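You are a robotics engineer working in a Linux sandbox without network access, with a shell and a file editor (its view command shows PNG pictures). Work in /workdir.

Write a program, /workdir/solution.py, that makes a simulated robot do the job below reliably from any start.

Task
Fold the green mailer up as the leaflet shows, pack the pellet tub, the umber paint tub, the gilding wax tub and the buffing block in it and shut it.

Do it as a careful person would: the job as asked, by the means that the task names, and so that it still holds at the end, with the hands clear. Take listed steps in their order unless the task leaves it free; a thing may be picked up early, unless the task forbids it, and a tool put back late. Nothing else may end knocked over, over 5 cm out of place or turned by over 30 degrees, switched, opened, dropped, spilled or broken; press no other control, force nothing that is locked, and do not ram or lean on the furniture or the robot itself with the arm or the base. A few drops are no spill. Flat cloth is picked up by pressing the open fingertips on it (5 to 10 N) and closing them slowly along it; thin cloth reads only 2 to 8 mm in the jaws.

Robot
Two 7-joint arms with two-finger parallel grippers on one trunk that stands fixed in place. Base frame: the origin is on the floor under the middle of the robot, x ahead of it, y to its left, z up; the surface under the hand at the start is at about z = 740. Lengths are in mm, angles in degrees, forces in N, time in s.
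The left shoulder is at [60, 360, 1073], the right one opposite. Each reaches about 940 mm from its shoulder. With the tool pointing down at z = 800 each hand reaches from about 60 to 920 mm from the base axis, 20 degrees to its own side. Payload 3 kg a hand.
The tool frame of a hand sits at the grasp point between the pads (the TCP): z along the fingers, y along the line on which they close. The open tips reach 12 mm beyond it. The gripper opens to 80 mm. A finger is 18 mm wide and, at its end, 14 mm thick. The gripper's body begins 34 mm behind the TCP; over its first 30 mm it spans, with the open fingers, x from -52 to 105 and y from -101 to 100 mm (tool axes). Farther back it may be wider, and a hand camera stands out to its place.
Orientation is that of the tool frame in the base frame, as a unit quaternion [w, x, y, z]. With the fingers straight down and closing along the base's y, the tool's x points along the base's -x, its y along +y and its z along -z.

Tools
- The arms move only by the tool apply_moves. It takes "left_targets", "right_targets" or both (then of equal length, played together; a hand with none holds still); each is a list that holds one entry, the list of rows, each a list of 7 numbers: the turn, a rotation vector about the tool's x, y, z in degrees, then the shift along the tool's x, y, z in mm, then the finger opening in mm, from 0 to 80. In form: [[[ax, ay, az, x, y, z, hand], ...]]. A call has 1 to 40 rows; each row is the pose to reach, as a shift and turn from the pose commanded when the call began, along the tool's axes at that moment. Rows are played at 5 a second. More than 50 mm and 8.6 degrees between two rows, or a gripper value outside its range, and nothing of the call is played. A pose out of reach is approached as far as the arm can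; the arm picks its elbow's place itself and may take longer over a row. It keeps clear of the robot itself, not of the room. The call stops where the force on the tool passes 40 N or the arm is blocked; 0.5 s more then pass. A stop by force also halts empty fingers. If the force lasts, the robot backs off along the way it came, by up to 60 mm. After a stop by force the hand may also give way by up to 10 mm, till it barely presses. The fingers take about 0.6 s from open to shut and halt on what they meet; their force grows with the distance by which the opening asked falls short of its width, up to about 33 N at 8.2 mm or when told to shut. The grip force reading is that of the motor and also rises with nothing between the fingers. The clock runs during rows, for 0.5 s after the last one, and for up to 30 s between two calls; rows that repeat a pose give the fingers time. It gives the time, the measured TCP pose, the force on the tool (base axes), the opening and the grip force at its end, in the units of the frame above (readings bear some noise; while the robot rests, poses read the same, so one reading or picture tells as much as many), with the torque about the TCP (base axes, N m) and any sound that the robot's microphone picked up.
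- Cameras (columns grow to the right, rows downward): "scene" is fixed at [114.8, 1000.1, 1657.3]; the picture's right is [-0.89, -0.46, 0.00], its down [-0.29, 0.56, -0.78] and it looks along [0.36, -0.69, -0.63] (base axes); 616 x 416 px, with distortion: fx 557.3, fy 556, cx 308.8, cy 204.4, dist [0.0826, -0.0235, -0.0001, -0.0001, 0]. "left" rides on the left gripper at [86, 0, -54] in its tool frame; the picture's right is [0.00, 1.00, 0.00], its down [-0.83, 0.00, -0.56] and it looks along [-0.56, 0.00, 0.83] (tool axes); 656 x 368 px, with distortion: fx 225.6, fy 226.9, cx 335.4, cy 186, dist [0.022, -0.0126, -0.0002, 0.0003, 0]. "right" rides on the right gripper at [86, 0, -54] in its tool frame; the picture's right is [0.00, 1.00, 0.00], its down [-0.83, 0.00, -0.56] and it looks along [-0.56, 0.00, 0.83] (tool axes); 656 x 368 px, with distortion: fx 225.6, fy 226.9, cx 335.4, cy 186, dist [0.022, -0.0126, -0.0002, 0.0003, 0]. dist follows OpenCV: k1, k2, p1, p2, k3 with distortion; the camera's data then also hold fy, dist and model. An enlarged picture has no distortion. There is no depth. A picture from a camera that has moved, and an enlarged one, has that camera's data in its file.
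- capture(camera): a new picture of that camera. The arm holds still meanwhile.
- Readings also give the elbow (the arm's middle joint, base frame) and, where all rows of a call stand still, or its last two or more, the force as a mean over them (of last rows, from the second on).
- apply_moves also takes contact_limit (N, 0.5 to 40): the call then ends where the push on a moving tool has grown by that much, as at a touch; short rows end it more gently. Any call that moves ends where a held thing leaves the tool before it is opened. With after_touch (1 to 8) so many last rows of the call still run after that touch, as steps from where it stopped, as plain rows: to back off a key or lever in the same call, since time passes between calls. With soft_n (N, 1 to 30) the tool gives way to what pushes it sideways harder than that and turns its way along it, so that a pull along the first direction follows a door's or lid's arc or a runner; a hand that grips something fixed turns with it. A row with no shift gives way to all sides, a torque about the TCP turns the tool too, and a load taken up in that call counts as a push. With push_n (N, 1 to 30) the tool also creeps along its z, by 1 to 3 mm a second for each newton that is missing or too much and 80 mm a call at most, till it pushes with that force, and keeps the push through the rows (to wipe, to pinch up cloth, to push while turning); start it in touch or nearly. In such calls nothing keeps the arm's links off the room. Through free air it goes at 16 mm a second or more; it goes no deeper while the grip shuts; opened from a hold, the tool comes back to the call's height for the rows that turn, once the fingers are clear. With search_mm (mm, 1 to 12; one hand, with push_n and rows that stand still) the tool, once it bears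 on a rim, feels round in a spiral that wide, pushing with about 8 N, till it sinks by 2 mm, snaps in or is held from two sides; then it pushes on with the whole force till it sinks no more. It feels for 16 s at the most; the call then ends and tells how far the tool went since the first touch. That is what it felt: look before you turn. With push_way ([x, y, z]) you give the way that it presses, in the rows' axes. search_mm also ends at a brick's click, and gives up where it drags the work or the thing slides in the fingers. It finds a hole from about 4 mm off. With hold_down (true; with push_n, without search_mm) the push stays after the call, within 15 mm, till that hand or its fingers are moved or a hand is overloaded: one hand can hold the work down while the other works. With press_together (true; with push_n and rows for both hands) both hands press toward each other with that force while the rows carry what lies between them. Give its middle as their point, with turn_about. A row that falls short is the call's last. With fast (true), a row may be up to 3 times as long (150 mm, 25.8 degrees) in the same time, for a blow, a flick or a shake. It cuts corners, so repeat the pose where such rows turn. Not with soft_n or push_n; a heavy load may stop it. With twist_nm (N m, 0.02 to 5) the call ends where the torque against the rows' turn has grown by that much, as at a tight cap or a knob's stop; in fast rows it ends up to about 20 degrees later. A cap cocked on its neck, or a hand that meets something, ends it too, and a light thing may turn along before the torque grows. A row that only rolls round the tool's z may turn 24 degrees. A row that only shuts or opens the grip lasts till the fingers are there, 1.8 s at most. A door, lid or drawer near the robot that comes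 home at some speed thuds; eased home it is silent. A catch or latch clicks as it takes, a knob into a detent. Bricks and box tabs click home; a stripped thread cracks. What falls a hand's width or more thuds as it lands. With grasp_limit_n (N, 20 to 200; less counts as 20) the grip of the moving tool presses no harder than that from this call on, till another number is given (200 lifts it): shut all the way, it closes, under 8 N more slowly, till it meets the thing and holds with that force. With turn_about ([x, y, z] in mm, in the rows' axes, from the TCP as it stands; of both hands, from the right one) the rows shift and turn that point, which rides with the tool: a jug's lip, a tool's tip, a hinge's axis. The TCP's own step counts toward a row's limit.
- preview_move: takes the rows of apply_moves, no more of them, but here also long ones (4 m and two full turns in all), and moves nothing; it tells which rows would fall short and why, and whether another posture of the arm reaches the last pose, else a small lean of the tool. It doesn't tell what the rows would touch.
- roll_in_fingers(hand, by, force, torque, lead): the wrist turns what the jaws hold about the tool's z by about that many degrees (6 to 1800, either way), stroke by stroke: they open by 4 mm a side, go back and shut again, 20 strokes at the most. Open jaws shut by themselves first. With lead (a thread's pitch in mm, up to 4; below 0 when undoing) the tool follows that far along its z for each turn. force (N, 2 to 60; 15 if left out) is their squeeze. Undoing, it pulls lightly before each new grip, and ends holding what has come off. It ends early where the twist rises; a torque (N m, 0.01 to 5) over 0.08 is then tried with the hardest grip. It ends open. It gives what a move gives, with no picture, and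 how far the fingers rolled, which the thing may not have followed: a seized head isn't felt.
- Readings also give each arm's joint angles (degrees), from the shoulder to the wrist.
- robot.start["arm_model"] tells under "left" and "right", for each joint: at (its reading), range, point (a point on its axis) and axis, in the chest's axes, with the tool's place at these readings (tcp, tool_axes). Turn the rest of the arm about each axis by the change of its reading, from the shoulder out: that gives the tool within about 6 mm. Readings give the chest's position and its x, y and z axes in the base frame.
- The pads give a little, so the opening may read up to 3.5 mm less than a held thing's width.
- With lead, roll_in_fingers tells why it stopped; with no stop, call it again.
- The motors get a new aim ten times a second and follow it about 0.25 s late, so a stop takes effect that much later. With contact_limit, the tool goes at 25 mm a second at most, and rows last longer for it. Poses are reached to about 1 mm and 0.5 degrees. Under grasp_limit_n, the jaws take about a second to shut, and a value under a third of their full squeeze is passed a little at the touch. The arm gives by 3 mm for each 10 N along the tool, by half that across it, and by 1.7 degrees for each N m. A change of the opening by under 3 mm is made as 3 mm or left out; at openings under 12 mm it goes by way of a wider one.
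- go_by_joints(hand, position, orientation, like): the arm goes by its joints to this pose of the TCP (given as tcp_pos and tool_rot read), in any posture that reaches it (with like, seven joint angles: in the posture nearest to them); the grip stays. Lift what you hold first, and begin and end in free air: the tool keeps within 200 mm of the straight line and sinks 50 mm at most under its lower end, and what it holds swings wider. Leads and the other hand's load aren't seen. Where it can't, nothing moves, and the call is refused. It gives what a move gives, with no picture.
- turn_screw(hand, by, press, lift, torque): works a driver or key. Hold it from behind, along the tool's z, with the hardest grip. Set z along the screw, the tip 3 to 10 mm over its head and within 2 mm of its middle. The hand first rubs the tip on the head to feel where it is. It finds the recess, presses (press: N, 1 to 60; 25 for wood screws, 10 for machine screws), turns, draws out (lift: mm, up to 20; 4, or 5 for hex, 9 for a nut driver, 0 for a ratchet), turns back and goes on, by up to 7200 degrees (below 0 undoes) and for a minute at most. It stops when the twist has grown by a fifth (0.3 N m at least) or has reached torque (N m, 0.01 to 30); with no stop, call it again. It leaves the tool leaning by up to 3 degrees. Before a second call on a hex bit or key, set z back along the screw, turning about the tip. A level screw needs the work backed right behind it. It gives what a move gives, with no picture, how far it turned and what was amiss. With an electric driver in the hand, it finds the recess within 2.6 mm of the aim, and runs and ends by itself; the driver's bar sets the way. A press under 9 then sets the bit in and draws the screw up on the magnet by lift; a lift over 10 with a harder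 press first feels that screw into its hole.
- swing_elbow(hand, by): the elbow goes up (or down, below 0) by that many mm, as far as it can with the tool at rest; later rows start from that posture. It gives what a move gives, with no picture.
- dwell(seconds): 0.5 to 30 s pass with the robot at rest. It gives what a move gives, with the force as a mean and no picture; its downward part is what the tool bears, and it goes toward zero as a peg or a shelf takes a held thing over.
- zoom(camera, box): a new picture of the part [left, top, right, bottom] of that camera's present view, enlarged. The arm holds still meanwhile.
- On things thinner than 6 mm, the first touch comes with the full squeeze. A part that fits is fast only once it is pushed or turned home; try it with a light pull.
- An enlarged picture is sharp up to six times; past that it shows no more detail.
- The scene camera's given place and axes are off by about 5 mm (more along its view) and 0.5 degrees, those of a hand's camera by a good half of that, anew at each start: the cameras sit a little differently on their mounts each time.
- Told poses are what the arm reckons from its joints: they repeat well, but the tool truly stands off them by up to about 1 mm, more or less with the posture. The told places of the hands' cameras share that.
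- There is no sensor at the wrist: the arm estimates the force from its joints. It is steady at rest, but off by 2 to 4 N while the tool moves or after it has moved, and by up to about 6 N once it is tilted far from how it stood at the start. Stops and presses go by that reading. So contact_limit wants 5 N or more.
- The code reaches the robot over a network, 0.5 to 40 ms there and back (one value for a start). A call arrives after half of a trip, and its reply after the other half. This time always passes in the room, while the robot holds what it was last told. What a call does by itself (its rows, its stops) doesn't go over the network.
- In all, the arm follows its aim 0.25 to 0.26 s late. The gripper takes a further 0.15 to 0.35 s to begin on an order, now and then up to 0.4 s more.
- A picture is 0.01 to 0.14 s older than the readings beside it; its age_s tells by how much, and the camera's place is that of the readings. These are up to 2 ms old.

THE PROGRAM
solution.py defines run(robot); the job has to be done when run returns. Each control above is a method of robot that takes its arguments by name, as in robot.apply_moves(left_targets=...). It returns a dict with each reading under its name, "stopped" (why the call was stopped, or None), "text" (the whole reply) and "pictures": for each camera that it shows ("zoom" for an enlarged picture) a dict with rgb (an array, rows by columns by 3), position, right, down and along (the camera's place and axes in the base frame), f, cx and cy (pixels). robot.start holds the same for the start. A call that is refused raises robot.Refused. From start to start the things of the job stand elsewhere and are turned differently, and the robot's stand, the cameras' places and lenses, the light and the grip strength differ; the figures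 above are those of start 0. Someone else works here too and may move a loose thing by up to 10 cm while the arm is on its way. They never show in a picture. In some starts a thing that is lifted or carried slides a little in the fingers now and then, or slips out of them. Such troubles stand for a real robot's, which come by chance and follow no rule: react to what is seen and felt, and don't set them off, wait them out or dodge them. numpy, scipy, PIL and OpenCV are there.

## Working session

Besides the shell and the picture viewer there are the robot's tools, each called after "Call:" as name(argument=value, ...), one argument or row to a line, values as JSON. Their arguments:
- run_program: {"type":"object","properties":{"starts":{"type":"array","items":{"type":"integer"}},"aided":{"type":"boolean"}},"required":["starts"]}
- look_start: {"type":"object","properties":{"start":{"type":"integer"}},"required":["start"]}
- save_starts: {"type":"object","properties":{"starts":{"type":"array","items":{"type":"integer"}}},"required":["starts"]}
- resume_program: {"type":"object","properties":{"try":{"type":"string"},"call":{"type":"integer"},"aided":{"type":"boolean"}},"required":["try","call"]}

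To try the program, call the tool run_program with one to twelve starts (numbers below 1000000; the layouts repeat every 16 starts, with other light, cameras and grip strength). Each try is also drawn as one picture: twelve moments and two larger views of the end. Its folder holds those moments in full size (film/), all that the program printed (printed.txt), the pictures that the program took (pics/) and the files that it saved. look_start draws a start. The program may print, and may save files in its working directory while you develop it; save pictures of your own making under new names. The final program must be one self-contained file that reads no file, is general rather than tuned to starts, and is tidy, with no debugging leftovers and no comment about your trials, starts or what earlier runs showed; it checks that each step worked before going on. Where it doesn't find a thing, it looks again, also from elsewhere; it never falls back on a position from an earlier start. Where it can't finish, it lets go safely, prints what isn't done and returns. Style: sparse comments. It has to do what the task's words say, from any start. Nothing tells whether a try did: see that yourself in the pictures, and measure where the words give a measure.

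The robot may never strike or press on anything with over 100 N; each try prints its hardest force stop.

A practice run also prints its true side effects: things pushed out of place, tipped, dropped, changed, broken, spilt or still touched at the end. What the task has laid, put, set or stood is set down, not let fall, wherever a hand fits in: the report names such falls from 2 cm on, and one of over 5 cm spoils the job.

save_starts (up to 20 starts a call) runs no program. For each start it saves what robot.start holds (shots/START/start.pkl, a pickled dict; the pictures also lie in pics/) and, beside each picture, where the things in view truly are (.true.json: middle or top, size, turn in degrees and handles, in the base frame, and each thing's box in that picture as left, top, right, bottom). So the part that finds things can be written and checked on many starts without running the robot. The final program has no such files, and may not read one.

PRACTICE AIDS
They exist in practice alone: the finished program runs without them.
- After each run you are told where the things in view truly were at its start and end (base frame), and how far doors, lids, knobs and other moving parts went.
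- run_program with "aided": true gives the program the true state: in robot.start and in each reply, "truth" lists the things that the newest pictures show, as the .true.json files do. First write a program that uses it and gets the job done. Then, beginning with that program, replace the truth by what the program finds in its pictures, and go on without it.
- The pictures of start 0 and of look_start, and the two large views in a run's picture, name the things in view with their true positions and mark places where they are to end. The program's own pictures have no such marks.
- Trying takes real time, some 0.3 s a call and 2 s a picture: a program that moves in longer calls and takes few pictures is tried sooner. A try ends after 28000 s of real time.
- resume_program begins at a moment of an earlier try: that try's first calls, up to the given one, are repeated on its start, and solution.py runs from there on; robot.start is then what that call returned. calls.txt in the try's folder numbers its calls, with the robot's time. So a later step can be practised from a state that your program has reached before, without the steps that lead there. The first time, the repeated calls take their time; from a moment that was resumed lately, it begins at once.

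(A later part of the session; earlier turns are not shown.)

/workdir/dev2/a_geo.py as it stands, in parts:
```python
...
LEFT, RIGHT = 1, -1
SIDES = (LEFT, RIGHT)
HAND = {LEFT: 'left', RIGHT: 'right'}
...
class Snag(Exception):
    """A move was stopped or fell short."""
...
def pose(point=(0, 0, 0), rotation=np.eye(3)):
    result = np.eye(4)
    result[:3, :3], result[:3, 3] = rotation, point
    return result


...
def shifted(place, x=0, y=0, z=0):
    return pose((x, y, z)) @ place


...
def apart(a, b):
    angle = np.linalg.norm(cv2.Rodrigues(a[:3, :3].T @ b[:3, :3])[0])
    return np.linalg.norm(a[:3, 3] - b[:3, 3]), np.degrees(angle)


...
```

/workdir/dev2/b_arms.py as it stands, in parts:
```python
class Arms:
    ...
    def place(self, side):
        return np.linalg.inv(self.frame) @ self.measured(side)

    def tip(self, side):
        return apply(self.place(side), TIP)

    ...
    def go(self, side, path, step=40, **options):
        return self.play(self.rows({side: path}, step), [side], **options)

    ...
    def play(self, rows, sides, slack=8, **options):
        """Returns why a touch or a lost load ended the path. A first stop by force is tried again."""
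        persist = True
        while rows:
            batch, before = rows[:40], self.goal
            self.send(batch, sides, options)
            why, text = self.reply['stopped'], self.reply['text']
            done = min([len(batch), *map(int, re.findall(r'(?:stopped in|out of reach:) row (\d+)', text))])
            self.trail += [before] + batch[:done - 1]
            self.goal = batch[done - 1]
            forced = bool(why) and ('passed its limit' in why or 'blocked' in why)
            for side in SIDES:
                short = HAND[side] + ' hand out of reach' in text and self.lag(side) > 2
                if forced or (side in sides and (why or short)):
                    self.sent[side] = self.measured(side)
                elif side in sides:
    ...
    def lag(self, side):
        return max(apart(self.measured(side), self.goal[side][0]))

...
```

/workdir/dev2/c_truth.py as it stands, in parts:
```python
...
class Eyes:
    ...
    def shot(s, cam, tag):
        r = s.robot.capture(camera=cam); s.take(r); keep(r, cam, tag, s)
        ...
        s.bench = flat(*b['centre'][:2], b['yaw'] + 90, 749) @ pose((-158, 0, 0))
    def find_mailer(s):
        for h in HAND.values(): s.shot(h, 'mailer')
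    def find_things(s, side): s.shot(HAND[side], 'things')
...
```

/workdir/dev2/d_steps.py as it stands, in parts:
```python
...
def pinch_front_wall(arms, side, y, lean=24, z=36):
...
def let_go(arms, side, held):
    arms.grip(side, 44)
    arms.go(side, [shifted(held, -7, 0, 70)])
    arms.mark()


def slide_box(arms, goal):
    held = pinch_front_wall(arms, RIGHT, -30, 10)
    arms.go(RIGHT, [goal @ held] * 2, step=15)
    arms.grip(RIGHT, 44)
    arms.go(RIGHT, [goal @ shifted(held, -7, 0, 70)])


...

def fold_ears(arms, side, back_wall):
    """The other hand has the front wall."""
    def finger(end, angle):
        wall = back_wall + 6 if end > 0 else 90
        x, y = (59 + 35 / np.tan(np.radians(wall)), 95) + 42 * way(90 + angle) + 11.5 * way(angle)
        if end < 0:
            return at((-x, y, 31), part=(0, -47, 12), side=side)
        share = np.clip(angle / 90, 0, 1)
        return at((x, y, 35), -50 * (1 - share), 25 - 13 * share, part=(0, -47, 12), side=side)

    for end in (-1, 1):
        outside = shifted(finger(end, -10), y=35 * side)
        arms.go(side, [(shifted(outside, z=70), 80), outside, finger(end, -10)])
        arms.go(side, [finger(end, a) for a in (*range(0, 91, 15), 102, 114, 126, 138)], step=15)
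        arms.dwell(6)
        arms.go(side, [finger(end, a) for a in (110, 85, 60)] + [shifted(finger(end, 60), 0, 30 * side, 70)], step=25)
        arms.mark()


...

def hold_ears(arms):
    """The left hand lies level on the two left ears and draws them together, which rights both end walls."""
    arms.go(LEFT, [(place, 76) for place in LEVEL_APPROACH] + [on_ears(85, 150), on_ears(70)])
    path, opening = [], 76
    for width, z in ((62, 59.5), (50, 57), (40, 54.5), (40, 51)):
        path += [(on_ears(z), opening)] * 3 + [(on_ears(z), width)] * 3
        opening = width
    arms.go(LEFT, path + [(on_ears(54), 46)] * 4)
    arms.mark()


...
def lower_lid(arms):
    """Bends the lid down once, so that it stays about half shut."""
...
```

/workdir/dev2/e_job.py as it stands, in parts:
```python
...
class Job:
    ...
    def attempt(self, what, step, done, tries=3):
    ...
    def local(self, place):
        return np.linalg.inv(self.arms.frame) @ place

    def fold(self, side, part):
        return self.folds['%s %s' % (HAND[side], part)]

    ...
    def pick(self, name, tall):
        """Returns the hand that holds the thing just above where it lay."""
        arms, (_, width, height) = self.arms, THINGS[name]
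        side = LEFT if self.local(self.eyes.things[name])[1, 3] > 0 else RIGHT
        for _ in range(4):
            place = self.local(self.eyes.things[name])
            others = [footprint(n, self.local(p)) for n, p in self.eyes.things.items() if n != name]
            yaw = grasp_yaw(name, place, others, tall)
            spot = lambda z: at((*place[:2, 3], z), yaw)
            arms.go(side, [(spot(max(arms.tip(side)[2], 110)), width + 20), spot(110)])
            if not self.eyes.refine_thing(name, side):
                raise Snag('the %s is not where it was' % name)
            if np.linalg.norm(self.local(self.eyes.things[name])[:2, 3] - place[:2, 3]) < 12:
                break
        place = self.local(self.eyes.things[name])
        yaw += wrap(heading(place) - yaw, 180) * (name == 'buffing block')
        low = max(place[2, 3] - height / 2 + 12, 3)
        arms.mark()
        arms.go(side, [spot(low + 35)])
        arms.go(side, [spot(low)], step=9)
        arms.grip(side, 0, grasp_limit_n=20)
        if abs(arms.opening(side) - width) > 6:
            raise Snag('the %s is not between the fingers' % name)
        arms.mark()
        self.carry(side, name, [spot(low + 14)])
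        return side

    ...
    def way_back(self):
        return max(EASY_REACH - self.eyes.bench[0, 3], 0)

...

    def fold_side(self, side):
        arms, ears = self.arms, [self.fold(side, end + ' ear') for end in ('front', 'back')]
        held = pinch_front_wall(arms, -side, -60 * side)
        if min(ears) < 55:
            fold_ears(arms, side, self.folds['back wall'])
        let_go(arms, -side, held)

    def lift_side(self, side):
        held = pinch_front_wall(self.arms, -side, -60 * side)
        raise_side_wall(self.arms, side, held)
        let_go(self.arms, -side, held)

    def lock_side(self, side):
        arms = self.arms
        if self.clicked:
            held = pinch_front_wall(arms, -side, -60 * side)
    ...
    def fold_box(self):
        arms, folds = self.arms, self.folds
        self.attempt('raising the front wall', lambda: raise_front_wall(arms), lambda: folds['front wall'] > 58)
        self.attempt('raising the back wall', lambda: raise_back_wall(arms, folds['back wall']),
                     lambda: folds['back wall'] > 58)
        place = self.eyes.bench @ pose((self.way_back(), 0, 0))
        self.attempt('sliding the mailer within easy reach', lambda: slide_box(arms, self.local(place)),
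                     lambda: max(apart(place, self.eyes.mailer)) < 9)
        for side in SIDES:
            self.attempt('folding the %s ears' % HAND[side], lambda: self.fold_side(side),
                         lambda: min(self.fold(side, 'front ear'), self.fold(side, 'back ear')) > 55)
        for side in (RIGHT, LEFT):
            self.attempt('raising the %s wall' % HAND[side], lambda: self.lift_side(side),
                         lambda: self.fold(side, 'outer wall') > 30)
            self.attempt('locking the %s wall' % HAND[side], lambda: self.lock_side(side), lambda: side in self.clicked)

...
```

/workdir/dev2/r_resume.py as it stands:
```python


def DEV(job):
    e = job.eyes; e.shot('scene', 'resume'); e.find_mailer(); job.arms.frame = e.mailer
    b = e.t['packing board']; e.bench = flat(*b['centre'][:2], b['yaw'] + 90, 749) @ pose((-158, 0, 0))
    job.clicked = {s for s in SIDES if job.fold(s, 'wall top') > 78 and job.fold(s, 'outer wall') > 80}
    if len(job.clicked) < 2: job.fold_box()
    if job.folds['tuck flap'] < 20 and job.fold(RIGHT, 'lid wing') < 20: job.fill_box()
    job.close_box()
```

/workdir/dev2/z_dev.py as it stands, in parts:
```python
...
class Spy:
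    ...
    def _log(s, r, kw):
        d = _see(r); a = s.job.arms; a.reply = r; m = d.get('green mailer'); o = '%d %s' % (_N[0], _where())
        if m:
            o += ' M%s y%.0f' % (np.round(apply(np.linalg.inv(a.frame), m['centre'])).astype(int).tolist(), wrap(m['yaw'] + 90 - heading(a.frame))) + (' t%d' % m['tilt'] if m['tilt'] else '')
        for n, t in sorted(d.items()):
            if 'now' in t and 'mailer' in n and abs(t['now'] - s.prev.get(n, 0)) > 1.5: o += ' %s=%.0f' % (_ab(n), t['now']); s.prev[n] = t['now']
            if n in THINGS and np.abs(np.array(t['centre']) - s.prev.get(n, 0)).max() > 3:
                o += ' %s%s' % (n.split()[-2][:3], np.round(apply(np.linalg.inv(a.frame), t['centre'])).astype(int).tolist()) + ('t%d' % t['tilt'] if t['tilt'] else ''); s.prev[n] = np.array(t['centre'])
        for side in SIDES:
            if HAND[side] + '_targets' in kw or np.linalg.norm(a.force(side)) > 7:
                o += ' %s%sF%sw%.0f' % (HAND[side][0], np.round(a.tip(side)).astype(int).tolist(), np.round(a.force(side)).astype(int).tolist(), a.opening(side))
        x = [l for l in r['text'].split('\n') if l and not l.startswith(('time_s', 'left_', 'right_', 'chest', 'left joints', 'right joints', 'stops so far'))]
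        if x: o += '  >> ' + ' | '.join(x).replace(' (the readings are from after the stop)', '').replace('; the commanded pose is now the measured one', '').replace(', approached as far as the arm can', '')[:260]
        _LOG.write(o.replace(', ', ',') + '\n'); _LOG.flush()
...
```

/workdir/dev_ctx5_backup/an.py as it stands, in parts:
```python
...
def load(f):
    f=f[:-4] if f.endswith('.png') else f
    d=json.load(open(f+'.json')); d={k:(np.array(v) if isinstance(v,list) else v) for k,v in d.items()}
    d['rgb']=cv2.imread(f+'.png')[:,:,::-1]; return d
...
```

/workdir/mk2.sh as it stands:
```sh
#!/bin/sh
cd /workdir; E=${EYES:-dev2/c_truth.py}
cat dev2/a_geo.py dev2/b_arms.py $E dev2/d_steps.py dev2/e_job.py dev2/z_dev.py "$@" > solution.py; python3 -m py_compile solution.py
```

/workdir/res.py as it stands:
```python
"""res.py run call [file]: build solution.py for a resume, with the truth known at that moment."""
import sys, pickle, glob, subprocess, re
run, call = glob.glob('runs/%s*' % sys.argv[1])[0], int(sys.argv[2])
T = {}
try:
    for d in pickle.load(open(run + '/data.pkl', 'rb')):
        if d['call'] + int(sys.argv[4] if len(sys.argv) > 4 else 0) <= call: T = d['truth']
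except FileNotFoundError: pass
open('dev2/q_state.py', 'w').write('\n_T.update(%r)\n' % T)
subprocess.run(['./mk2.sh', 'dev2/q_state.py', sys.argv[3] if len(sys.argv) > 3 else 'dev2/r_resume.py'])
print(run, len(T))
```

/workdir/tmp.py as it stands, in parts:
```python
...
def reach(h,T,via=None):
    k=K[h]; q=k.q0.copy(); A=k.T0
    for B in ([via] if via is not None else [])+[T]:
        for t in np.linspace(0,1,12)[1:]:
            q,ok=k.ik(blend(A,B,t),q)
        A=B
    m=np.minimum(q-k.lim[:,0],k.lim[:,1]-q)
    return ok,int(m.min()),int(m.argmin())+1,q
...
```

```bash
cd /workdir; echo == 6; grep -n -E "reach|stopped|meet|block" runs/067_start6/log.txt | cut -c1-260; awk '$1>=50 && $1<=62' runs/067_start6/log.txt | cut -c1-200;  awk '$1>=232 && $1<=262' runs/067_start6/log.txt | cut -c1-200; echo == 1; awk '$1>=280 && $1<=300' runs/067_start1/log.txt | cut -c1-330
```

```text
== 6
28:42 drag_blank:322 M[67,0,1] y0 l[-18,168,0]F[-1,2,2]w0  >> stopped in row 9 (left hand): the force on the tool changed by as much as was asked; the commanded pose now lies on the row's line,as far along as the tool got
30:44 drag_blank:322 M[67,0,1] y0 r[152,-168,0]F[0,-1,1]w0  >> stopped in row 9 (right hand): the force on the tool changed by as much as was asked; the commanded pose now lies on the row's line,as far along as the tool got
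54:72 raise_back_wall:393 M[-4,-1,2] y0 t1 BW=8 L=7 l[248,42,69]F[-2,4,-1]w80 r[0,-15,4]F[-2,-1,4]w80  >> stopped in row 6 (right hand): the force on the tool passed its limit at 40 N
51 raise_front_wall:337 M[0,0,1] y0 l[17,20,22]F[0,1,0]w80 r[-126,-170,200]F[1,1,1]w0
52 raise_front_wall:338 M[1,0,1] y0 l[17,20,6]F[-2,6,23]w80
53 raise_front_wall:340 M[1,0,1] y0 l[17,20,6]F[-2,5,23]w80 r[-135,-25,7]F[-1,1,0]w0
54 raise_front_wall:341 M[1,0,1] y0 l[17,20,6]F[-2,5,23]w80 r[-118,-25,-25]F[1,0,1]w0
55 raise_front_wall:342 M[1,0,2] y0 t1 FW=22 l[18,20,6]F[-1,5,24]w80 r[-112,-25,11]F[-1,0,-3]w0
56 raise_front_wall:343 M[1,-1,1] y1 FW=128 l[18,20,6]F[0,3,21]w80 r[-36,-25,35]F[0,0,5]w0
57 raise_front_wall:344 M[1,-1,1] y0 l[18,19,6]F[0,3,21]w80
58 raise_front_wall:345 M[1,-1,1] y0 FW=75 l[18,19,6]F[-2,3,23]w80 r[-119,-26,108]F[-2,0,1]w0
59 raise_front_wall:347 M[1,0,1] y0 l[51,21,133]F[0,0,-1]w80 r[-111,-151,199]F[0,1,0]w0
60 look:708 M[1,0,1] y0 l[-61,180,329]F[1,0,-1]w80 r[-60,-180,330]F[-1,3,0]w80
232 pick:751 M[0,0,1] y0 wax[81,-289,25] r[82,-290,25]F[-1,1,-1]w36
233 pack:864 M[0,0,1] y0 wax[-27,39,32] r[-26,39,33]F[0,0,2]w36
234 pack:865 M[0,0,1] y0 wax[-26,39,16] r[-25,38,16]F[-1,2,0]w36
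235 pack:866 M[0,0,1] y0 r[-25,38,16]F[-1,2,1]w46
236 pack:873 M[0,0,1] y0 r[-14,1,114]F[-1,2,1]w80
238 look:708 M[0,0,1] y0 l[-60,180,330]F[0,-1,0]w80 r[-60,-179,330]F[-1,2,1]w80
241 pick:736 M[0,0,1] y0 r[11,-400,109]F[-2,2,0]w56
243 pick:745 M[0,0,1] y0 buf[-59,-405,2] r[11,-399,37]F[-1,0,2]w56
244 pick:746 M[0,0,1] y0 buf[-68,-406,2] r[11,-399,3]F[0,1,1]w56
245 pick:747 M[0,0,1] y0 r[11,-399,3]F[0,1,0]w0
246 back_out:232 M[0,0,1] y0 l[-60,179,330]F[0,0,0]w80 r[10,-400,109]F[-2,2,0]w56
247 back_out:236 M[0,0,1] y0 l[-60,179,330]F[0,0,0]w80 r[11,-400,109]F[-2,2,1]w56
248 back_out:237 M[0,0,1] y0 l[-59,178,330]F[-1,0,0]w80 r[11,-399,229]F[0,2,-1]w56
249 look:708 M[0,0,1] y0 l[-60,179,330]F[-1,0,0]w80 r[-59,-180,329]F[-1,0,0]w80
252 pick:736 M[0,0,1] y0 r[-67,-405,110]F[0,0,3]w56
254 pick:745 M[0,0,1] y0 r[-67,-405,38]F[-1,1,2]w56
255 pick:746 M[0,0,1] y0 r[-67,-406,3]F[-1,1,0]w56
256 pick:747 M[0,0,1] y0 r[-67,-406,2]F[-1,1,0]w35
257 pick:751 M[0,0,1] y0 buf[-67,-405,16] r[-67,-405,16]F[-1,1,0]w35
258 pack:864 M[0,0,1] y0 buf[-12,-40,33] r[-12,-40,33]F[-2,0,0]w35
259 pack:865 M[0,0,1] y0 buf[-11,-40,16] r[-12,-41,17]F[-2,0,1]w35
260 pack:866 M[0,0,1] y0 r[-12,-41,17]F[-2,0,1]w44
261 pack:873 M[0,0,1] y0 r[-15,1,114]F[-1,1,0]w80
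== 1
280 look:708 M[-1,0,1] y0 l[-59,179,330]F[1,0,1]w80 r[-60,-179,330]F[0,0,0]w80
283 hold_box:552 M[0,0,1] y0 l[1,90,80]F[-1,1,-1]w70
284 hold_box:553 M[0,0,1] y0 LIW=90 LWT=89 l[1,89,69]F[-5,0,12]w70
285 crease_tuck:570 M[0,0,1] y0 LIW=88 LWT=91 L=1 l[1,89,69]F[-3,-1,12]w70 r[58,1,195]F[1,-1,-1]w3
286 crease_tuck:573 M[0,0,2] y0 L=-4 TF=40 l[1,89,69]F[-2,-1,11]w70 r[61,1,191]F[0,-4,5]w3
287 crease_tuck:574 M[0,0,2] y0 l[1,89,69]F[-2,-1,12]w70
288 crease_tuck:575 M[0,0,1] y0 L=0 TF=24 l[1,89,69]F[-3,-1,13]w70 r[53,1,194]F[0,1,1]w3
289 crease_tuck:576 M[0,0,1] y0 TF=20 l[1,89,69]F[-3,-1,12]w70 r[53,1,193]F[1,0,-1]w80
290 crease_tuck:577 M[0,0,1] y0 l[1,89,69]F[-3,-1,12]w70 r[66,1,179]F[-1,0,3]w80
291 crease_tuck:579 M[1,0,1] y0 L=-3 TF=108 l[1,89,69]F[-2,-1,12]w70 r[57,1,132]F[-2,-1,6]w80
292 crease_tuck:580 M[1,0,1] y0 l[1,89,69]F[-2,-1,12]w70
293 crease_tuck:581 M[1,0,1] y0 TF=63 l[1,89,69]F[-3,-1,12]w70 r[54,1,234]F[1,0,-1]w80
294 lower_lid:591 M[1,0,1] y0 l[1,89,69]F[-3,-1,12]w70 r[94,-1,255]F[1,2,1]w60  >> right hand out of reach: row 12 (row 12: the arm is stretched; short by 4.0 mm and 4.0 degrees)
295 back_out:232 M[1,0,1] y0 l[1,90,69]F[-2,-2,12]w70 r[97,-1,245]F[0,-1,0]w60  >> right hand out of reach: row 10 (row 10: the arm is stretched; short by 12.0 mm and 0.0 degrees)
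296 back_out:236 M[1,0,1] y0 l[1,90,69]F[-1,-2,12]w70 r[97,-1,246]F[-1,0,0]w80
297 back_out:237 M[1,0,1] y0 l[2,89,189]F[-1,-1,-2]w70 r[97,-1,245]F[0,-1,0]w80
298 look:708 M[1,0,1] y0 l[-59,179,330]F[2,3,0]w80 r[-60,-180,330]F[0,0,-2]w80
```

```bash
cd /workdir && awk '$1>=15 && $1<=150' runs/067_start5/log.txt | cut -c1-270 | grep -v -E "let_go|drag_blank:3"
```

```text
24 look:708 M[47,-47,2] y86 l[-60,182,329]F[3,2,0]w80 r[-59,-181,330]F[-1,0,0]w80
35 look:708 M[0,0,1] y0 l[-63,182,330]F[2,1,0]w80 r[-61,-180,329]F[1,0,-1]w80
38 raise_front_wall:337 M[0,0,1] y0 l[17,19,24]F[1,2,0]w80 r[-127,-170,200]F[1,0,1]w0
39 raise_front_wall:338 M[0,0,1] y0 l[17,19,6]F[-2,7,17]w80
40 raise_front_wall:340 M[0,0,1] y0 l[17,19,6]F[-3,8,20]w80 r[-135,-25,7]F[1,-1,2]w0
41 raise_front_wall:341 M[0,0,1] y0 l[17,19,6]F[-3,7,20]w80 r[-118,-25,-25]F[-1,0,2]w0
42 raise_front_wall:342 M[2,-1,4] y0 t3 BW=3 FW=16 l[19,18,8]F[1,5,21]w80 r[-113,-25,10]F[-2,-2,-4]w0
43 raise_front_wall:343 M[2,-1,1] y0 BW=0 FW=127 l[19,18,6]F[4,3,16]w80 r[-36,-24,34]F[-5,2,3]w0
44 raise_front_wall:344 M[2,-1,1] y0 l[19,18,6]F[4,2,16]w80
45 raise_front_wall:345 M[2,-1,1] y0 FW=75 l[19,18,6]F[2,5,17]w80 r[-119,-25,108]F[1,0,0]w0
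46 raise_front_wall:347 M[1,-1,1] y0 l[52,19,135]F[2,2,2]w80 r[-112,-149,200]F[0,1,-1]w0
47 look:708 M[1,-1,1] y0 l[-60,180,331]F[2,0,2]w80 r[-61,-180,330]F[-1,0,-2]w80
50 raise_back_wall:383 M[0,0,1] y0 l[201,199,260]F[1,1,-1]w80
51 pinch_front_wall:352 M[0,1,2] y0 FW=90 r[-59,50,32]F[0,0,3]w3
52 raise_back_wall:387 M[0,1,2] y0 l[259,127,92]F[3,-1,0]w80
53 raise_back_wall:388 M[0,-7,47] y0 t17 r[-60,31,91]F[1,0,1]w3
54 raise_back_wall:389 M[0,-7,47] y0 t17 l[256,33,73]F[2,-1,-1]w80
55 raise_back_wall:390 M[0,1,9] y0 t7 BW=3 FW=96 L=2 l[250,40,74]F[4,-2,-1]w80 r[-59,50,32]F[1,-1,3]w3
58 raise_back_wall:392 M[-1,0,9] y0 t7 r[0,-15,18]F[1,0,1]w80
59 raise_back_wall:393 M[-1,1,1] y0 BW=10 L=7 l[247,39,72]F[2,-1,-1]w80 r[1,-14,3]F[-4,-2,17]w80
60 raise_back_wall:394 M[0,1,1] y0 BW=86 L=9 l[63,40,210]F[4,-1,-1]w80 r[1,-14,3]F[-3,-2,16]w80
61 raise_back_wall:396 M[0,1,1] y0 BW=40 L=1 l[207,39,147]F[2,-2,2]w80 r[1,-14,3]F[-4,-2,17]w80
62 raise_back_wall:397 M[-2,0,2] y0 r[-21,-120,90]F[1,1,-1]w80
63 raise_back_wall:401 M[-3,-1,2] y0 r[0,-197,13]F[-1,0,1]w70
64 raise_back_wall:402 M[-3,-1,1] y0 r[-1,-197,3]F[-6,-2,20]w70
65 raise_back_wall:404 M[-4,0,2] y1 L=11 l[-69,41,149]F[4,-1,0]w80 r[0,-197,3]F[-5,-2,19]w70
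66 raise_back_wall:405 M[-4,0,2] y1 RBE=-3 r[0,-197,3]F[-4,-1,19]w70
67 raise_back_wall:406 M[-4,0,1] y1 L=1 l[168,127,180]F[3,-1,1]w80 r[0,-197,3]F[-3,-1,18]w70
68 raise_back_wall:408 M[-4,0,1] y1 BW=78 l[82,240,281]F[2,1,-1]w80 r[-1,-197,119]F[0,0,0]w70
69 look:708 M[-4,0,1] y1 l[-59,180,330]F[2,1,-1]w80 r[-60,-179,330]F[0,-1,-2]w80
72 pinch_front_wall:352 M[0,-2,2] y0 BW=75 FW=90 r[-60,-60,35]F[0,0,1]w3
73 fold_ears:423 M[0,-2,2] y0 l[-77,181,32]F[0,2,2]w80
74 fold_ears:424 M[0,-2,2] y0 LFE=138 l[-22,118,32]F[1,2,2]w80
75 fold_ears:425 M[0,-2,2] y0
76 fold_ears:426 M[0,-2,2] y0 LFE=81 l[-27,202,101]F[1,1,0]w80
77 fold_ears:423 M[0,-2,2] y0 LBE=7 l[118,163,36]F[2,0,0]w80
78 fold_ears:424 M[0,-2,2] y0 LBE=76 l[29,159,36]F[4,0,0]w80  >> left hand out of reach: row 12 (row 12: the arm would meet the other arm; short by 3.0 mm and 2.0 degrees)
79 back_out:232 M[0,-2,2] y0 l[-28,203,101]F[2,1,0]w80 r[-59,-60,36]F[1,-1,0]w3
80 back_out:236 M[0,-2,1] y0 FW=75 l[-28,204,101]F[2,1,0]w80 r[-59,-60,35]F[1,0,0]w40
81 back_out:237 M[0,-2,1] y0 l[-28,205,221]F[3,0,1]w80 r[-60,-59,155]F[0,0,0]w40
82 look:708 M[0,-2,1] y0 LBE=58 l[-60,181,329]F[2,0,2]w80 r[-61,-179,330]F[0,1,-2]w80
85 pinch_front_wall:352 M[-1,3,2] y0 FW=90 l[-59,61,36]F[-1,0,11]w3
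86 fold_ears:423 M[-1,3,2] y0 BW=73 r[-78,-181,30]F[0,0,-1]w80
87 fold_ears:424 M[-1,3,1] y0 RFE=137 r[-22,-118,31]F[1,-2,0]w80
88 fold_ears:425 M[-1,3,1] y-1
89 fold_ears:426 M[-1,3,2] y0 RFE=79 r[-30,-203,100]F[0,1,-2]w80
90 fold_ears:423 M[-1,3,2] y0 RBE=5 r[118,-165,34]F[1,-2,1]w80
91 fold_ears:424 M[0,3,2] y0 RBE=137 r[27,-118,35]F[-1,-1,1]w80
92 fold_ears:425 M[0,3,2] y0 RBE=132
93 fold_ears:426 M[0,3,2] y0 BW=70 RBE=76 r[47,-201,104]F[1,0,0]w80
96 look:708 M[0,3,1] y0 l[-61,181,330]F[1,0,1]w80 r[-61,-180,330]F[0,0,-1]w80
99 pinch_front_wall:352 M[-1,3,2] y0 FW=90 l[-59,60,36]F[2,1,-1]w3
100 raise_side_wall:438 M[-1,3,2] y0 r[-6,-191,19]F[1,-1,2]w0
101 raise_side_wall:439 M[-1,3,2] y0 r[-5,-190,6]F[-4,0,16]w0
102 raise_side_wall:440 M[-1,-18,64] y0 t38 RFE=84 ROW=35 RWT=2 l[-60,7,127]F[4,3,2]w3 r[-4,-190,6]F[-1,-1,14]w0  >> left hand out of reach: row 9 (row 9: the arm would meet the other arm; short by 10.0 mm and 3.0 degrees)
103 raise_side_wall:441 M[-1,-18,64] y0 t38 r[-4,-191,6]F[-1,-1,14]w0
104 raise_side_wall:442 M[0,-11,50] y0 t30 ROW=30 RWT=-0 l[-59,22,109]F[2,5,3]w3 r[-4,-191,6]F[0,-2,14]w0
105 raise_side_wall:443 M[1,-12,49] y0 t29 r[-6,-245,55]F[0,1,0]w0
106 raise_side_wall:444 M[0,-1,2] y0 ROW=14 l[-59,57,36]F[1,-4,7]w3
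107 raise_side_wall:448 M[0,-1,2] y0 RFE=79 l[-59,57,36]F[3,-1,7]w3 r[-6,-174,41]F[2,-1,2]w80
108 raise_side_wall:449 M[0,0,1] y1 RBE=88 RFE=89 RIW=6 ROW=87 RWT=7 r[-5,-57,115]F[0,-2,1]w80
109 raise_side_wall:450 M[0,0,2] y1 RWT=5
110 raise_side_wall:451 M[0,0,1] y0 RIW=1 RWT=1 r[-6,-191,185]F[0,0,-1]w80
113 look:708 M[0,0,1] y0 RFE=79 ROW=47 l[-60,180,327]F[4,1,0]w80 r[-61,-179,330]F[0,-1,-1]w80
116 hold_ears:468 M[0,-1,1] y0 l[1,90,77]F[3,-3,0]w76
117 hold_ears:473 M[1,-2,1] y-1 FW=88 LFE=78 l[1,90,63]F[3,-1,6]w46
118 roll_side_wall:494 M[1,-1,2] y-1 ROW=45 r[-6,-216,36]F[1,-1,1]w50
119 roll_side_wall:495 M[1,-2,2] y-1 RFE=89 RIW=3 ROW=86 RWT=4 r[-6,-143,93]F[0,-2,1]w50
120 roll_side_wall:496 M[1,2,1] y0 LFE=84 RBE=100 RIW=43 ROW=90 RWT=50 r[-5,-78,63]F[0,-2,4]w50
121 roll_side_wall:497 M[1,2,1] y0 RBE=92 RIW=104 RWT=23 r[-4,-80,37]F[-5,6,35]w51
122 roll_side_wall:498 M[1,-2,1] y1 FW=90 LFE=74 RBE=89 RIW=109 RWT=21 r[-3,-81,35]F[0,15,34]w41
123 click_side_wall:505 M[3,-7,1] y1 LFE=63 l[0,90,62]F[5,-2,5]w46 r[-1,-86,33]F[-4,13,31]w40
124 click_side_wall:506 M[4,-6,2] y1 RWT=23 r[0,-86,33]F[1,0,3]w40  >> stopped in row 2 (right hand): the force on the tool passed its limit at 43 N
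125 click_side_wall:506 M[4,-6,2] y1 LBE=57 RWT=25 l[1,90,63]F[4,-2,4]w46 r[1,-87,32]F[0,1,4]w38  >> stopped in row 7 (right hand): the force on the tool passed its limit at 43 N
126 back_out:232 M[5,-6,2] y1 RIW=112 RWT=28 l[1,90,63]F[2,-1,4]w46 r[1,-89,32]F[-2,-1,4]w34  >> stopped in row 10 (right hand): the force on the tool passed its limit at 40 N
127 back_out:232 M[1,-5,5] y1 t2 LBE=52 LOW=2 RFE=87 RIW=67 ROW=49 RWT=26 l[0,90,61]F[2,-1,6]w46 r[-5,-216,38]F[2,0,2]w50
128 back_out:232 M[1,-5,4] y1 t2 BW=76 LFE=60 L=-0 l[0,90,61]F[3,-2,6]w46 r[-59,-174,331]F[0,-1,-1]w80
129 back_out:236 M[1,-5,4] y1 t2 l[0,90,61]F[3,-3,6]w46 r[-59,-174,331]F[0,-1,-1]w80
130 back_out:237 M[1,-4,1] y0 FW=75 LFE=65 l[0,91,180]F[3,-3,1]w46 r[-58,-167,330]F[0,0,0]w80
131 look:708 M[1,-4,1] y0 RBE=76 RFE=79 l[-61,180,329]F[2,-1,-1]w80 r[-59,-173,330]F[0,2,0]w80
134 hold_ears:468 M[0,0,1] y0 l[0,90,76]F[3,-2,1]w76
135 hold_ears:473 M[-1,0,2] y-1 FW=87 LBE=50 LOW=1 l[0,91,61]F[5,-3,6]w46
136 roll_side_wall:494 M[-1,0,2] y-1 l[1,91,61]F[7,-3,4]w46 r[-4,-217,36]F[1,-1,1]w50
137 roll_side_wall:495 M[-1,0,2] y-1 RFE=84 l[0,90,61]F[5,-4,7]w46 r[-4,-143,95]F[1,0,0]w50
138 roll_side_wall:496 M[-1,0,1] y-1 RBE=79 RIW=81 ROW=53 RWT=32 l[0,90,61]F[4,-5,7]w46 r[-4,-79,64]F[-1,-3,6]w50
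139 roll_side_wall:497 M[-1,0,1] y-1 RBE=76 ROW=51 r[-3,-81,63]F[-1,-1,5]w50  >> stopped in row 4 (right hand): the force on the tool passed its limit at 52 N
140 roll_side_wall:497 M[-1,0,1] y-1 l[1,91,62]F[5,-4,2]w46 r[-3,-81,62]F[-2,-1,6]w50  >> stopped in row 5 (right hand): the force on the tool passed its limit at 48 N
141 back_out:232 M[0,0,1] y-1 l[0,91,62]F[4,-4,3]w46 r[-2,-81,62]F[-2,0,7]w50  >> stopped in row 3 (right hand): the force on the tool passed its limit at 47 N
142 back_out:232 M[0,1,1] y0 l[0,90,62]F[4,-4,2]w46 r[-1,-81,62]F[-3,-1,8]w50  >> stopped in row 7 (right hand): the force on the tool passed its limit at 50 N
143 back_out:236 M[0,1,1] y0 l[0,90,62]F[4,-4,3]w46 r[-1,-81,62]F[-3,-1,8]w50
144 back_out:237 M[1,-1,1] y-1 RFE=79 RIW=67 RWT=26 l[0,90,181]F[4,-3,0]w46 r[-1,-83,182]F[0,2,-1]w50
145 look:708 M[1,-1,1] y-1 l[-60,180,330]F[2,-1,1]w80 r[-61,-183,328]F[0,1,-1]w80
148 hold_ears:468 M[1,0,1] y-1 FW=75 l[1,91,76]F[2,-2,1]w76
149 hold_ears:473 M[-1,0,1] y-1 FW=86 l[1,90,62]F[4,-1,7]w46
150 roll_side_wall:494 M[-1,0,2] y-1 ROW=48 l[1,90,62]F[5,-1,6]w46 r[-5,-217,36]F[1,-1,0]w50
```

```bash
cd /workdir && cat > dev2/x1.py <<'E'

def DEV(job):
    a, e = job.arms, job.eyes; a.frame = e.mailer
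    try: lower_lid(a)
    except Snag as s:
        print(s); print(a.reply['text']); print(np.round(a.place(RIGHT), 2)); print(np.round(job.local(a.goal[RIGHT][0]), 2), len(a.trail), a.lag(RIGHT))
E
python3 res.py 067_start1 293 dev2/x1.py
```

```text
runs/067_start1 24
```

Call:
resume_program(
  try="067_start1",
  call=293,
  aided=true,
)

```text
start 1: the program ran to its end; ended at 618 s after 1 calls; force stops 0; side effects: kit box left roll is still touched; picture: runs/068_start1/film.png
truly, at the start (base frame, mm): green mailer middle [489.0, 192.0, 750.0], turned -91.0 degrees; pellet tub middle [633.0, 459.0, 764.0], turned -80.0 degrees; green mailer inside top [493.0, 192.0, 752.0], turned -91.0 degrees; umber paint tub middle [396.0, -13.0, 762.0], turned -24.0 degrees; gilding wax tub middle [609.0, -58.0, 760.0], turned 69.0 degrees; buffing block middle [613.0, -133.0, 760.0], turned -61.0 degrees; green mailer left outer wall middle [490.0, 320.0, 750.0], turned to 0.0 degrees (shut 90.0, open 0.0); green mailer left wall top middle [491.0, 352.0, 750.0], turned to -0.0 degrees (shut 90.0, open 0.0); green mailer left back ear middle [577.0, 312.0, 750.0], turned to 0.0 degrees (shut 90.0, open 0.0); green mailer left inner wall middle [491.0, 384.0, 750.0], turned to -0.0 degrees (shut 90.0, open 0.0); dial thermometer middle [638.0, -355.0, 801.0], turned -90.0 degrees; green mailer left front ear middle [404.0, 315.0, 750.0], turned to -0.0 degrees (shut 90.0, open 0.0); green mailer back wall middle [577.0, 191.0, 750.0], turned to -0.0 degrees (shut 90.0, open 0.0); green mailer left lid wing middle [666.0, 298.0, 750.0], turned to 0.0 degrees (shut 90.0, open 0.0); packing board middle [580.0, 191.0, 744.0], turned -91.0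 degrees; green mailer front wall middle [401.0, 194.0, 750.0], turned to 0.0 degrees (shut 90.0, open 0.0)
truly, at the end (base frame, mm): green mailer middle [532.0, 198.0, 750.0], turned -91.0 degrees; pellet tub middle [563.0, 242.0, 767.0], turned -83.0 degrees; green mailer inside top [536.0, 198.0, 752.0], turned -91.0 degrees; umber paint tub middle [564.0, 197.0, 765.0], turned -22.0 degrees; gilding wax tub middle [504.0, 238.0, 763.0], turned 23.0 degrees; buffing block middle [519.0, 159.0, 763.0], turned -1.0 degrees; green mailer left wall top middle [533.0, 293.0, 808.0], turned to 91.2 degrees (shut 90.0, open 0.0); green mailer left outer wall middle [533.0, 296.0, 780.0], turned to 90.2 degrees (shut 90.0, open 0.0); green mailer left inner wall middle [533.0, 289.0, 780.0], turned to 88.1 degrees (shut 90.0, open 0.0); green mailer left back ear middle [566.0, 293.0, 779.0], turned to 89.8 degrees (shut 90.0, open 0.0); green mailer left front ear middle [500.0, 293.0, 778.0], turned to 89.8 degrees (shut 90.0, open 0.0); green mailer left lid wing middle [573.0, 282.0, 868.0], turned to 96.4 degrees (shut 90.0, open 0.0); green mailer tuck flap middle [573.0, 197.0, 935.0], turned to 63.0 degrees (shut 90.0, open 0.0); green mailer back wall middle [591.0, 197.0, 780.0], turned to 89.3 degrees (shut 90.0, open 0.0); green mailer front wall middle [473.0, 199.0, 779.0], turned to 90.0 degrees (shut 90.0, open 0.0); green mailer lid middle [593.0, 197.0, 866.0], turned to -1.3 degrees (shut 90.0, open 0.0)
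truly, parts that move: green mailer left outer wall turns from 90 (shut) to 0 (open) degrees: 0 at the start, -0.4 to 90.4 on the way, 90.2 at the end; green mailer left wall top turns from 90 (shut) to 0 (open) degrees: -0 at the start, -0 to 99.3 on the way, 91.2 at the end; green mailer left back ear turns from 90 (shut) to 0 (open) degrees: 0 at the start, -1.3 to 139.1 on the way, 89.8 at the end; green mailer left inner wall turns from 90 (shut) to 0 (open) degrees: -0 at the start, -0 to 103.3 on the way, 88.1 at the end; green mailer left front ear turns from 90 (shut) to 0 (open) degrees: -0 at the start, -0 to 138.8 on the way, 89.8 at the end; green mailer back wall turns from 90 (shut) to 0 (open) degrees: -0 at the start, -0.4 to 90 on the way, 89.3 at the end; green mailer left lid wing turns from 90 (shut) to 0 (open) degrees: 0 at the start, 0 to 164.4 on the way, 96.4 at the end; green mailer front wall turns from 90 (shut) to 0 (open) degrees: 0 at the start, 0 to 128.9 on the way, 90 at the end
the right hand cannot get there
time_s: 617.9
left_tcp_pos: [533.9, 299.5, 819.0]
left_tool_rot: [-0.485, -0.515, 0.524, -0.474]
left_contact_force: [-1.1, -0.5, 11.2]
left_torque: [-0.28, 0.02, 0.1]
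left_grip_width: 69.9
left_grip_force: 0.1
left_joint angles: [-25.6, 41.7, 8.6, 120.3, 67.5, 86.9, 19.3]
left_elbow: [310.0, 466.1, 1255.2]
right_tcp_pos: [626.6, 194.7, 1015.6]
right_tool_rot: [0.004, -0.023, 1.0, 0.002]
right_contact_force: [1.1, 2.4, 0.6]
right_torque: [-0.14, 0.09, -0.04]
right_grip_width: 59.8
right_grip_force: 0.0
right_joint angles: [53.3, 66.0, -34.2, 26.3, 30.8, 91.2, 36.3]
right_elbow: [286.1, -133.8, 1138.8]
right hand out of reach, approached as far as the arm can: row 12 (row 12: the arm is stretched; short by 4.0 mm and 4.0 degrees)
right joints allow a turn about the tool's z of: [80.0, -250.0]
chest position: [-0.3, -0.2, 1073.1]
chest axes: [[1.0, 0.0, 0.0002], [0.0, 1.0, 0.0001], [-0.0002, -0.0001, 1.0]]
[[-1.000e+00 -6.000e-02  1.000e-02  9.464e+01]
 [-6.000e-02  1.000e+00  0.000e+00 -1.650e+00]
 [-1.000e-02  0.000e+00 -1.000e+00  2.666e+02]
 [ 0.000e+00  0.000e+00  0.000e+00  1.000e+00]]
[[ -1.    -0.     0.    97.86]
 [ -0.     1.     0.     0.  ]
 [  0.     0.    -1.   158.53]
 [  0.     0.     0.     1.  ]] 15 108.12664564491217
DONE
```

```bash
cd /workdir && python3 - <<'E'
import pickle,numpy as np
s=open('dev2/b_arms.py').read()
s=s.replace(r"(?:stopped in|out of reach:) row (\d+)", r"(?:stopped in|out of reach[^:\n]*:) row (\d+)")
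open('dev2/b_arms.py','w').write(s)
for r in ('067_start5','067_start6','067_start1'):
    D=pickle.load(open(f'runs/{r}/data.pkl','rb')); print(r)
    for d in [d for d in D if d['tag']=='mailer' and d['cam']=='left'][:16:2]:
        p=d['reply']; print(d['call'],np.round(p['left_joint angles']).astype(int),np.round(p['right_joint angles']).astype(int),p['left_elbow'],p['right_elbow'])
E
```

```text
067_start5Traceback (most recent call last):
  File "<stdin>", line 8, in <module>
KeyError: 'left_joint angles'
```

```bash
cd /workdir && python3 - <<'E'
import pickle,numpy as np
for r in ('067_start5','067_start6','067_start1'):
    D=pickle.load(open(f'runs/{r}/data.pkl','rb')); print(r, list(D[12]['reply']))
E
ls runs/067_start5 runs/067_start5/pics | head -20; head -c 600 runs/067_start5/pics/$(ls runs/067_start5/pics | grep json | head -1)
```

```text
067_start5 []
067_start6 []
067_start1 []
runs/067_start5:
calls.txt
data.pkl
film
film.png
log.txt
pics
printed.txt
solution.py

runs/067_start5/pics:
000_left.json
000_left.png
000_right.json
000_right.png
000_scene.json
000_scene.png
002_left.json
002_left.png
003_right.json
{"position": [492.1, 177.8, 1058.2], "right": [0.0004, 1.0, 0.0008], "down": [0.8272, -0.0007, 0.5619], "along": [0.562, 0.0005, -0.8272], "f": 225.6, "cx": 335.4, "cy": 186.0, "fy": 226.9, "dist": [0.022, -0.0126, -0.0002, 0.0003, 0], "model": "radial", "age_s": 0.035}
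```

```bash
cd /workdir && python3 - <<'E'
def sub(f,a,b):
    s=open(f).read(); assert s.count(a)==1,(f,a,s.count(a)); open(f,'w').write(s.replace(a,b))
J='dev2/e_job.py'
sub(J,"""        arms.go(side, [spot(low)], step=9)
""","""        if arms.go(side, [spot(low)], step=5, contact_limit=9) and arms.tip(side)[2] > low + 5:
            raise Snag('a finger came down on the %s' % name)
""")
sub(J,"""        arms, ears = self.arms, [self.fold(side, end + ' ear') for end in ('front', 'back')]
        held = pinch_front_wall(arms, -side, -60 * side)
        if min(ears) < 55:
            fold_ears(arms, side, self.folds['back wall'])
        let_go(arms, -side, held)
""","""        held = pinch_front_wall(self.arms, -side, -60 * side)
        fold_ears(self.arms, side, self.folds['back wall'], self.loose_ears(side))
        let_go(self.arms, -side, held)

    def loose_ears(self, side):
        return [end for end, name in ((-1, 'front ear'), (1, 'back ear')) if self.fold(side, name) < 67]
""")
sub(J,"""lambda: self.fold_side(side),
                         lambda: min(self.fold(side, 'front ear'), self.fold(side, 'back ear')) > 55)""","""lambda: self.fold_side(side),
                         lambda: not self.loose_ears(side))""")
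sub(J,"""        else:
            hold_ears(arms)
""","""        elif self.loose_ears(LEFT):
            return self.fold_side(LEFT)
        else:
            hold_ears(arms)
            self.eyes.find_mailer([RIGHT])
            if min(self.folds['front wall'], self.folds['back wall']) < 82:
                raise Snag('the end walls did not come upright')
""")
sub(J,"""        place = self.eyes.bench @ pose((self.way_back(), 0, 0))
        self.attempt('sliding the mailer within easy reach', lambda: slide_box(arms, self.local(place)),
                     lambda: max(apart(place, self.eyes.mailer)) < 9)
""","""        self.slide_to(self.eyes.bench @ pose((self.way_back(), 0, 0)), 9)
""")
sub(J,"""    def fold_side(self""","""    def slide_to(self, place, within):
        self.attempt('sliding the mailer within easy reach', lambda: slide_box(self.arms, self.local(place)),
                     lambda: max(apart(place, self.eyes.mailer) / np.array([within, 8])) < 1)

    def fold_side(self""")
sub(J,"""        arms, folds = self.arms, self.folds
        for side in (RIGHT, LEFT):
            self.attempt('folding the %s wing'""","""        arms, folds = self.arms, self.folds
        self.slide_to(shifted(self.eyes.mailer, y=-np.clip(self.eyes.mailer[1, 3] - 100, 0, 110)), 30)
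        for side in (RIGHT, LEFT):
            self.attempt('folding the %s wing'""")
D='dev2/d_steps.py'
sub(D,"def fold_ears(arms, side, back_wall):","def fold_ears(arms, side, back_wall, ends):")
sub(D,"    for end in (-1, 1):","    for end in ends:")
T='dev2/c_truth.py'
sub(T,"""    def find_mailer(s):
        for h in HAND.values(): s.shot(h, 'mailer')""","""    def find_mailer(s, sides=SIDES):
        for side in sides: s.shot(HAND[side], 'mailer' if len(sides) == 2 else 'held')""")
Zf='dev2/z_dev.py'
sub(Zf,"""        x = [l for l""","""        if 'look:' in o or 'reach' in r['text']: o += ' J%s%s' % tuple(np.round(r[h + '_joint angles']).astype(int).tolist() for h in ('left', 'right'))
        x = [l for l""")
E
./mk2.sh
```

```text
(no output)
```

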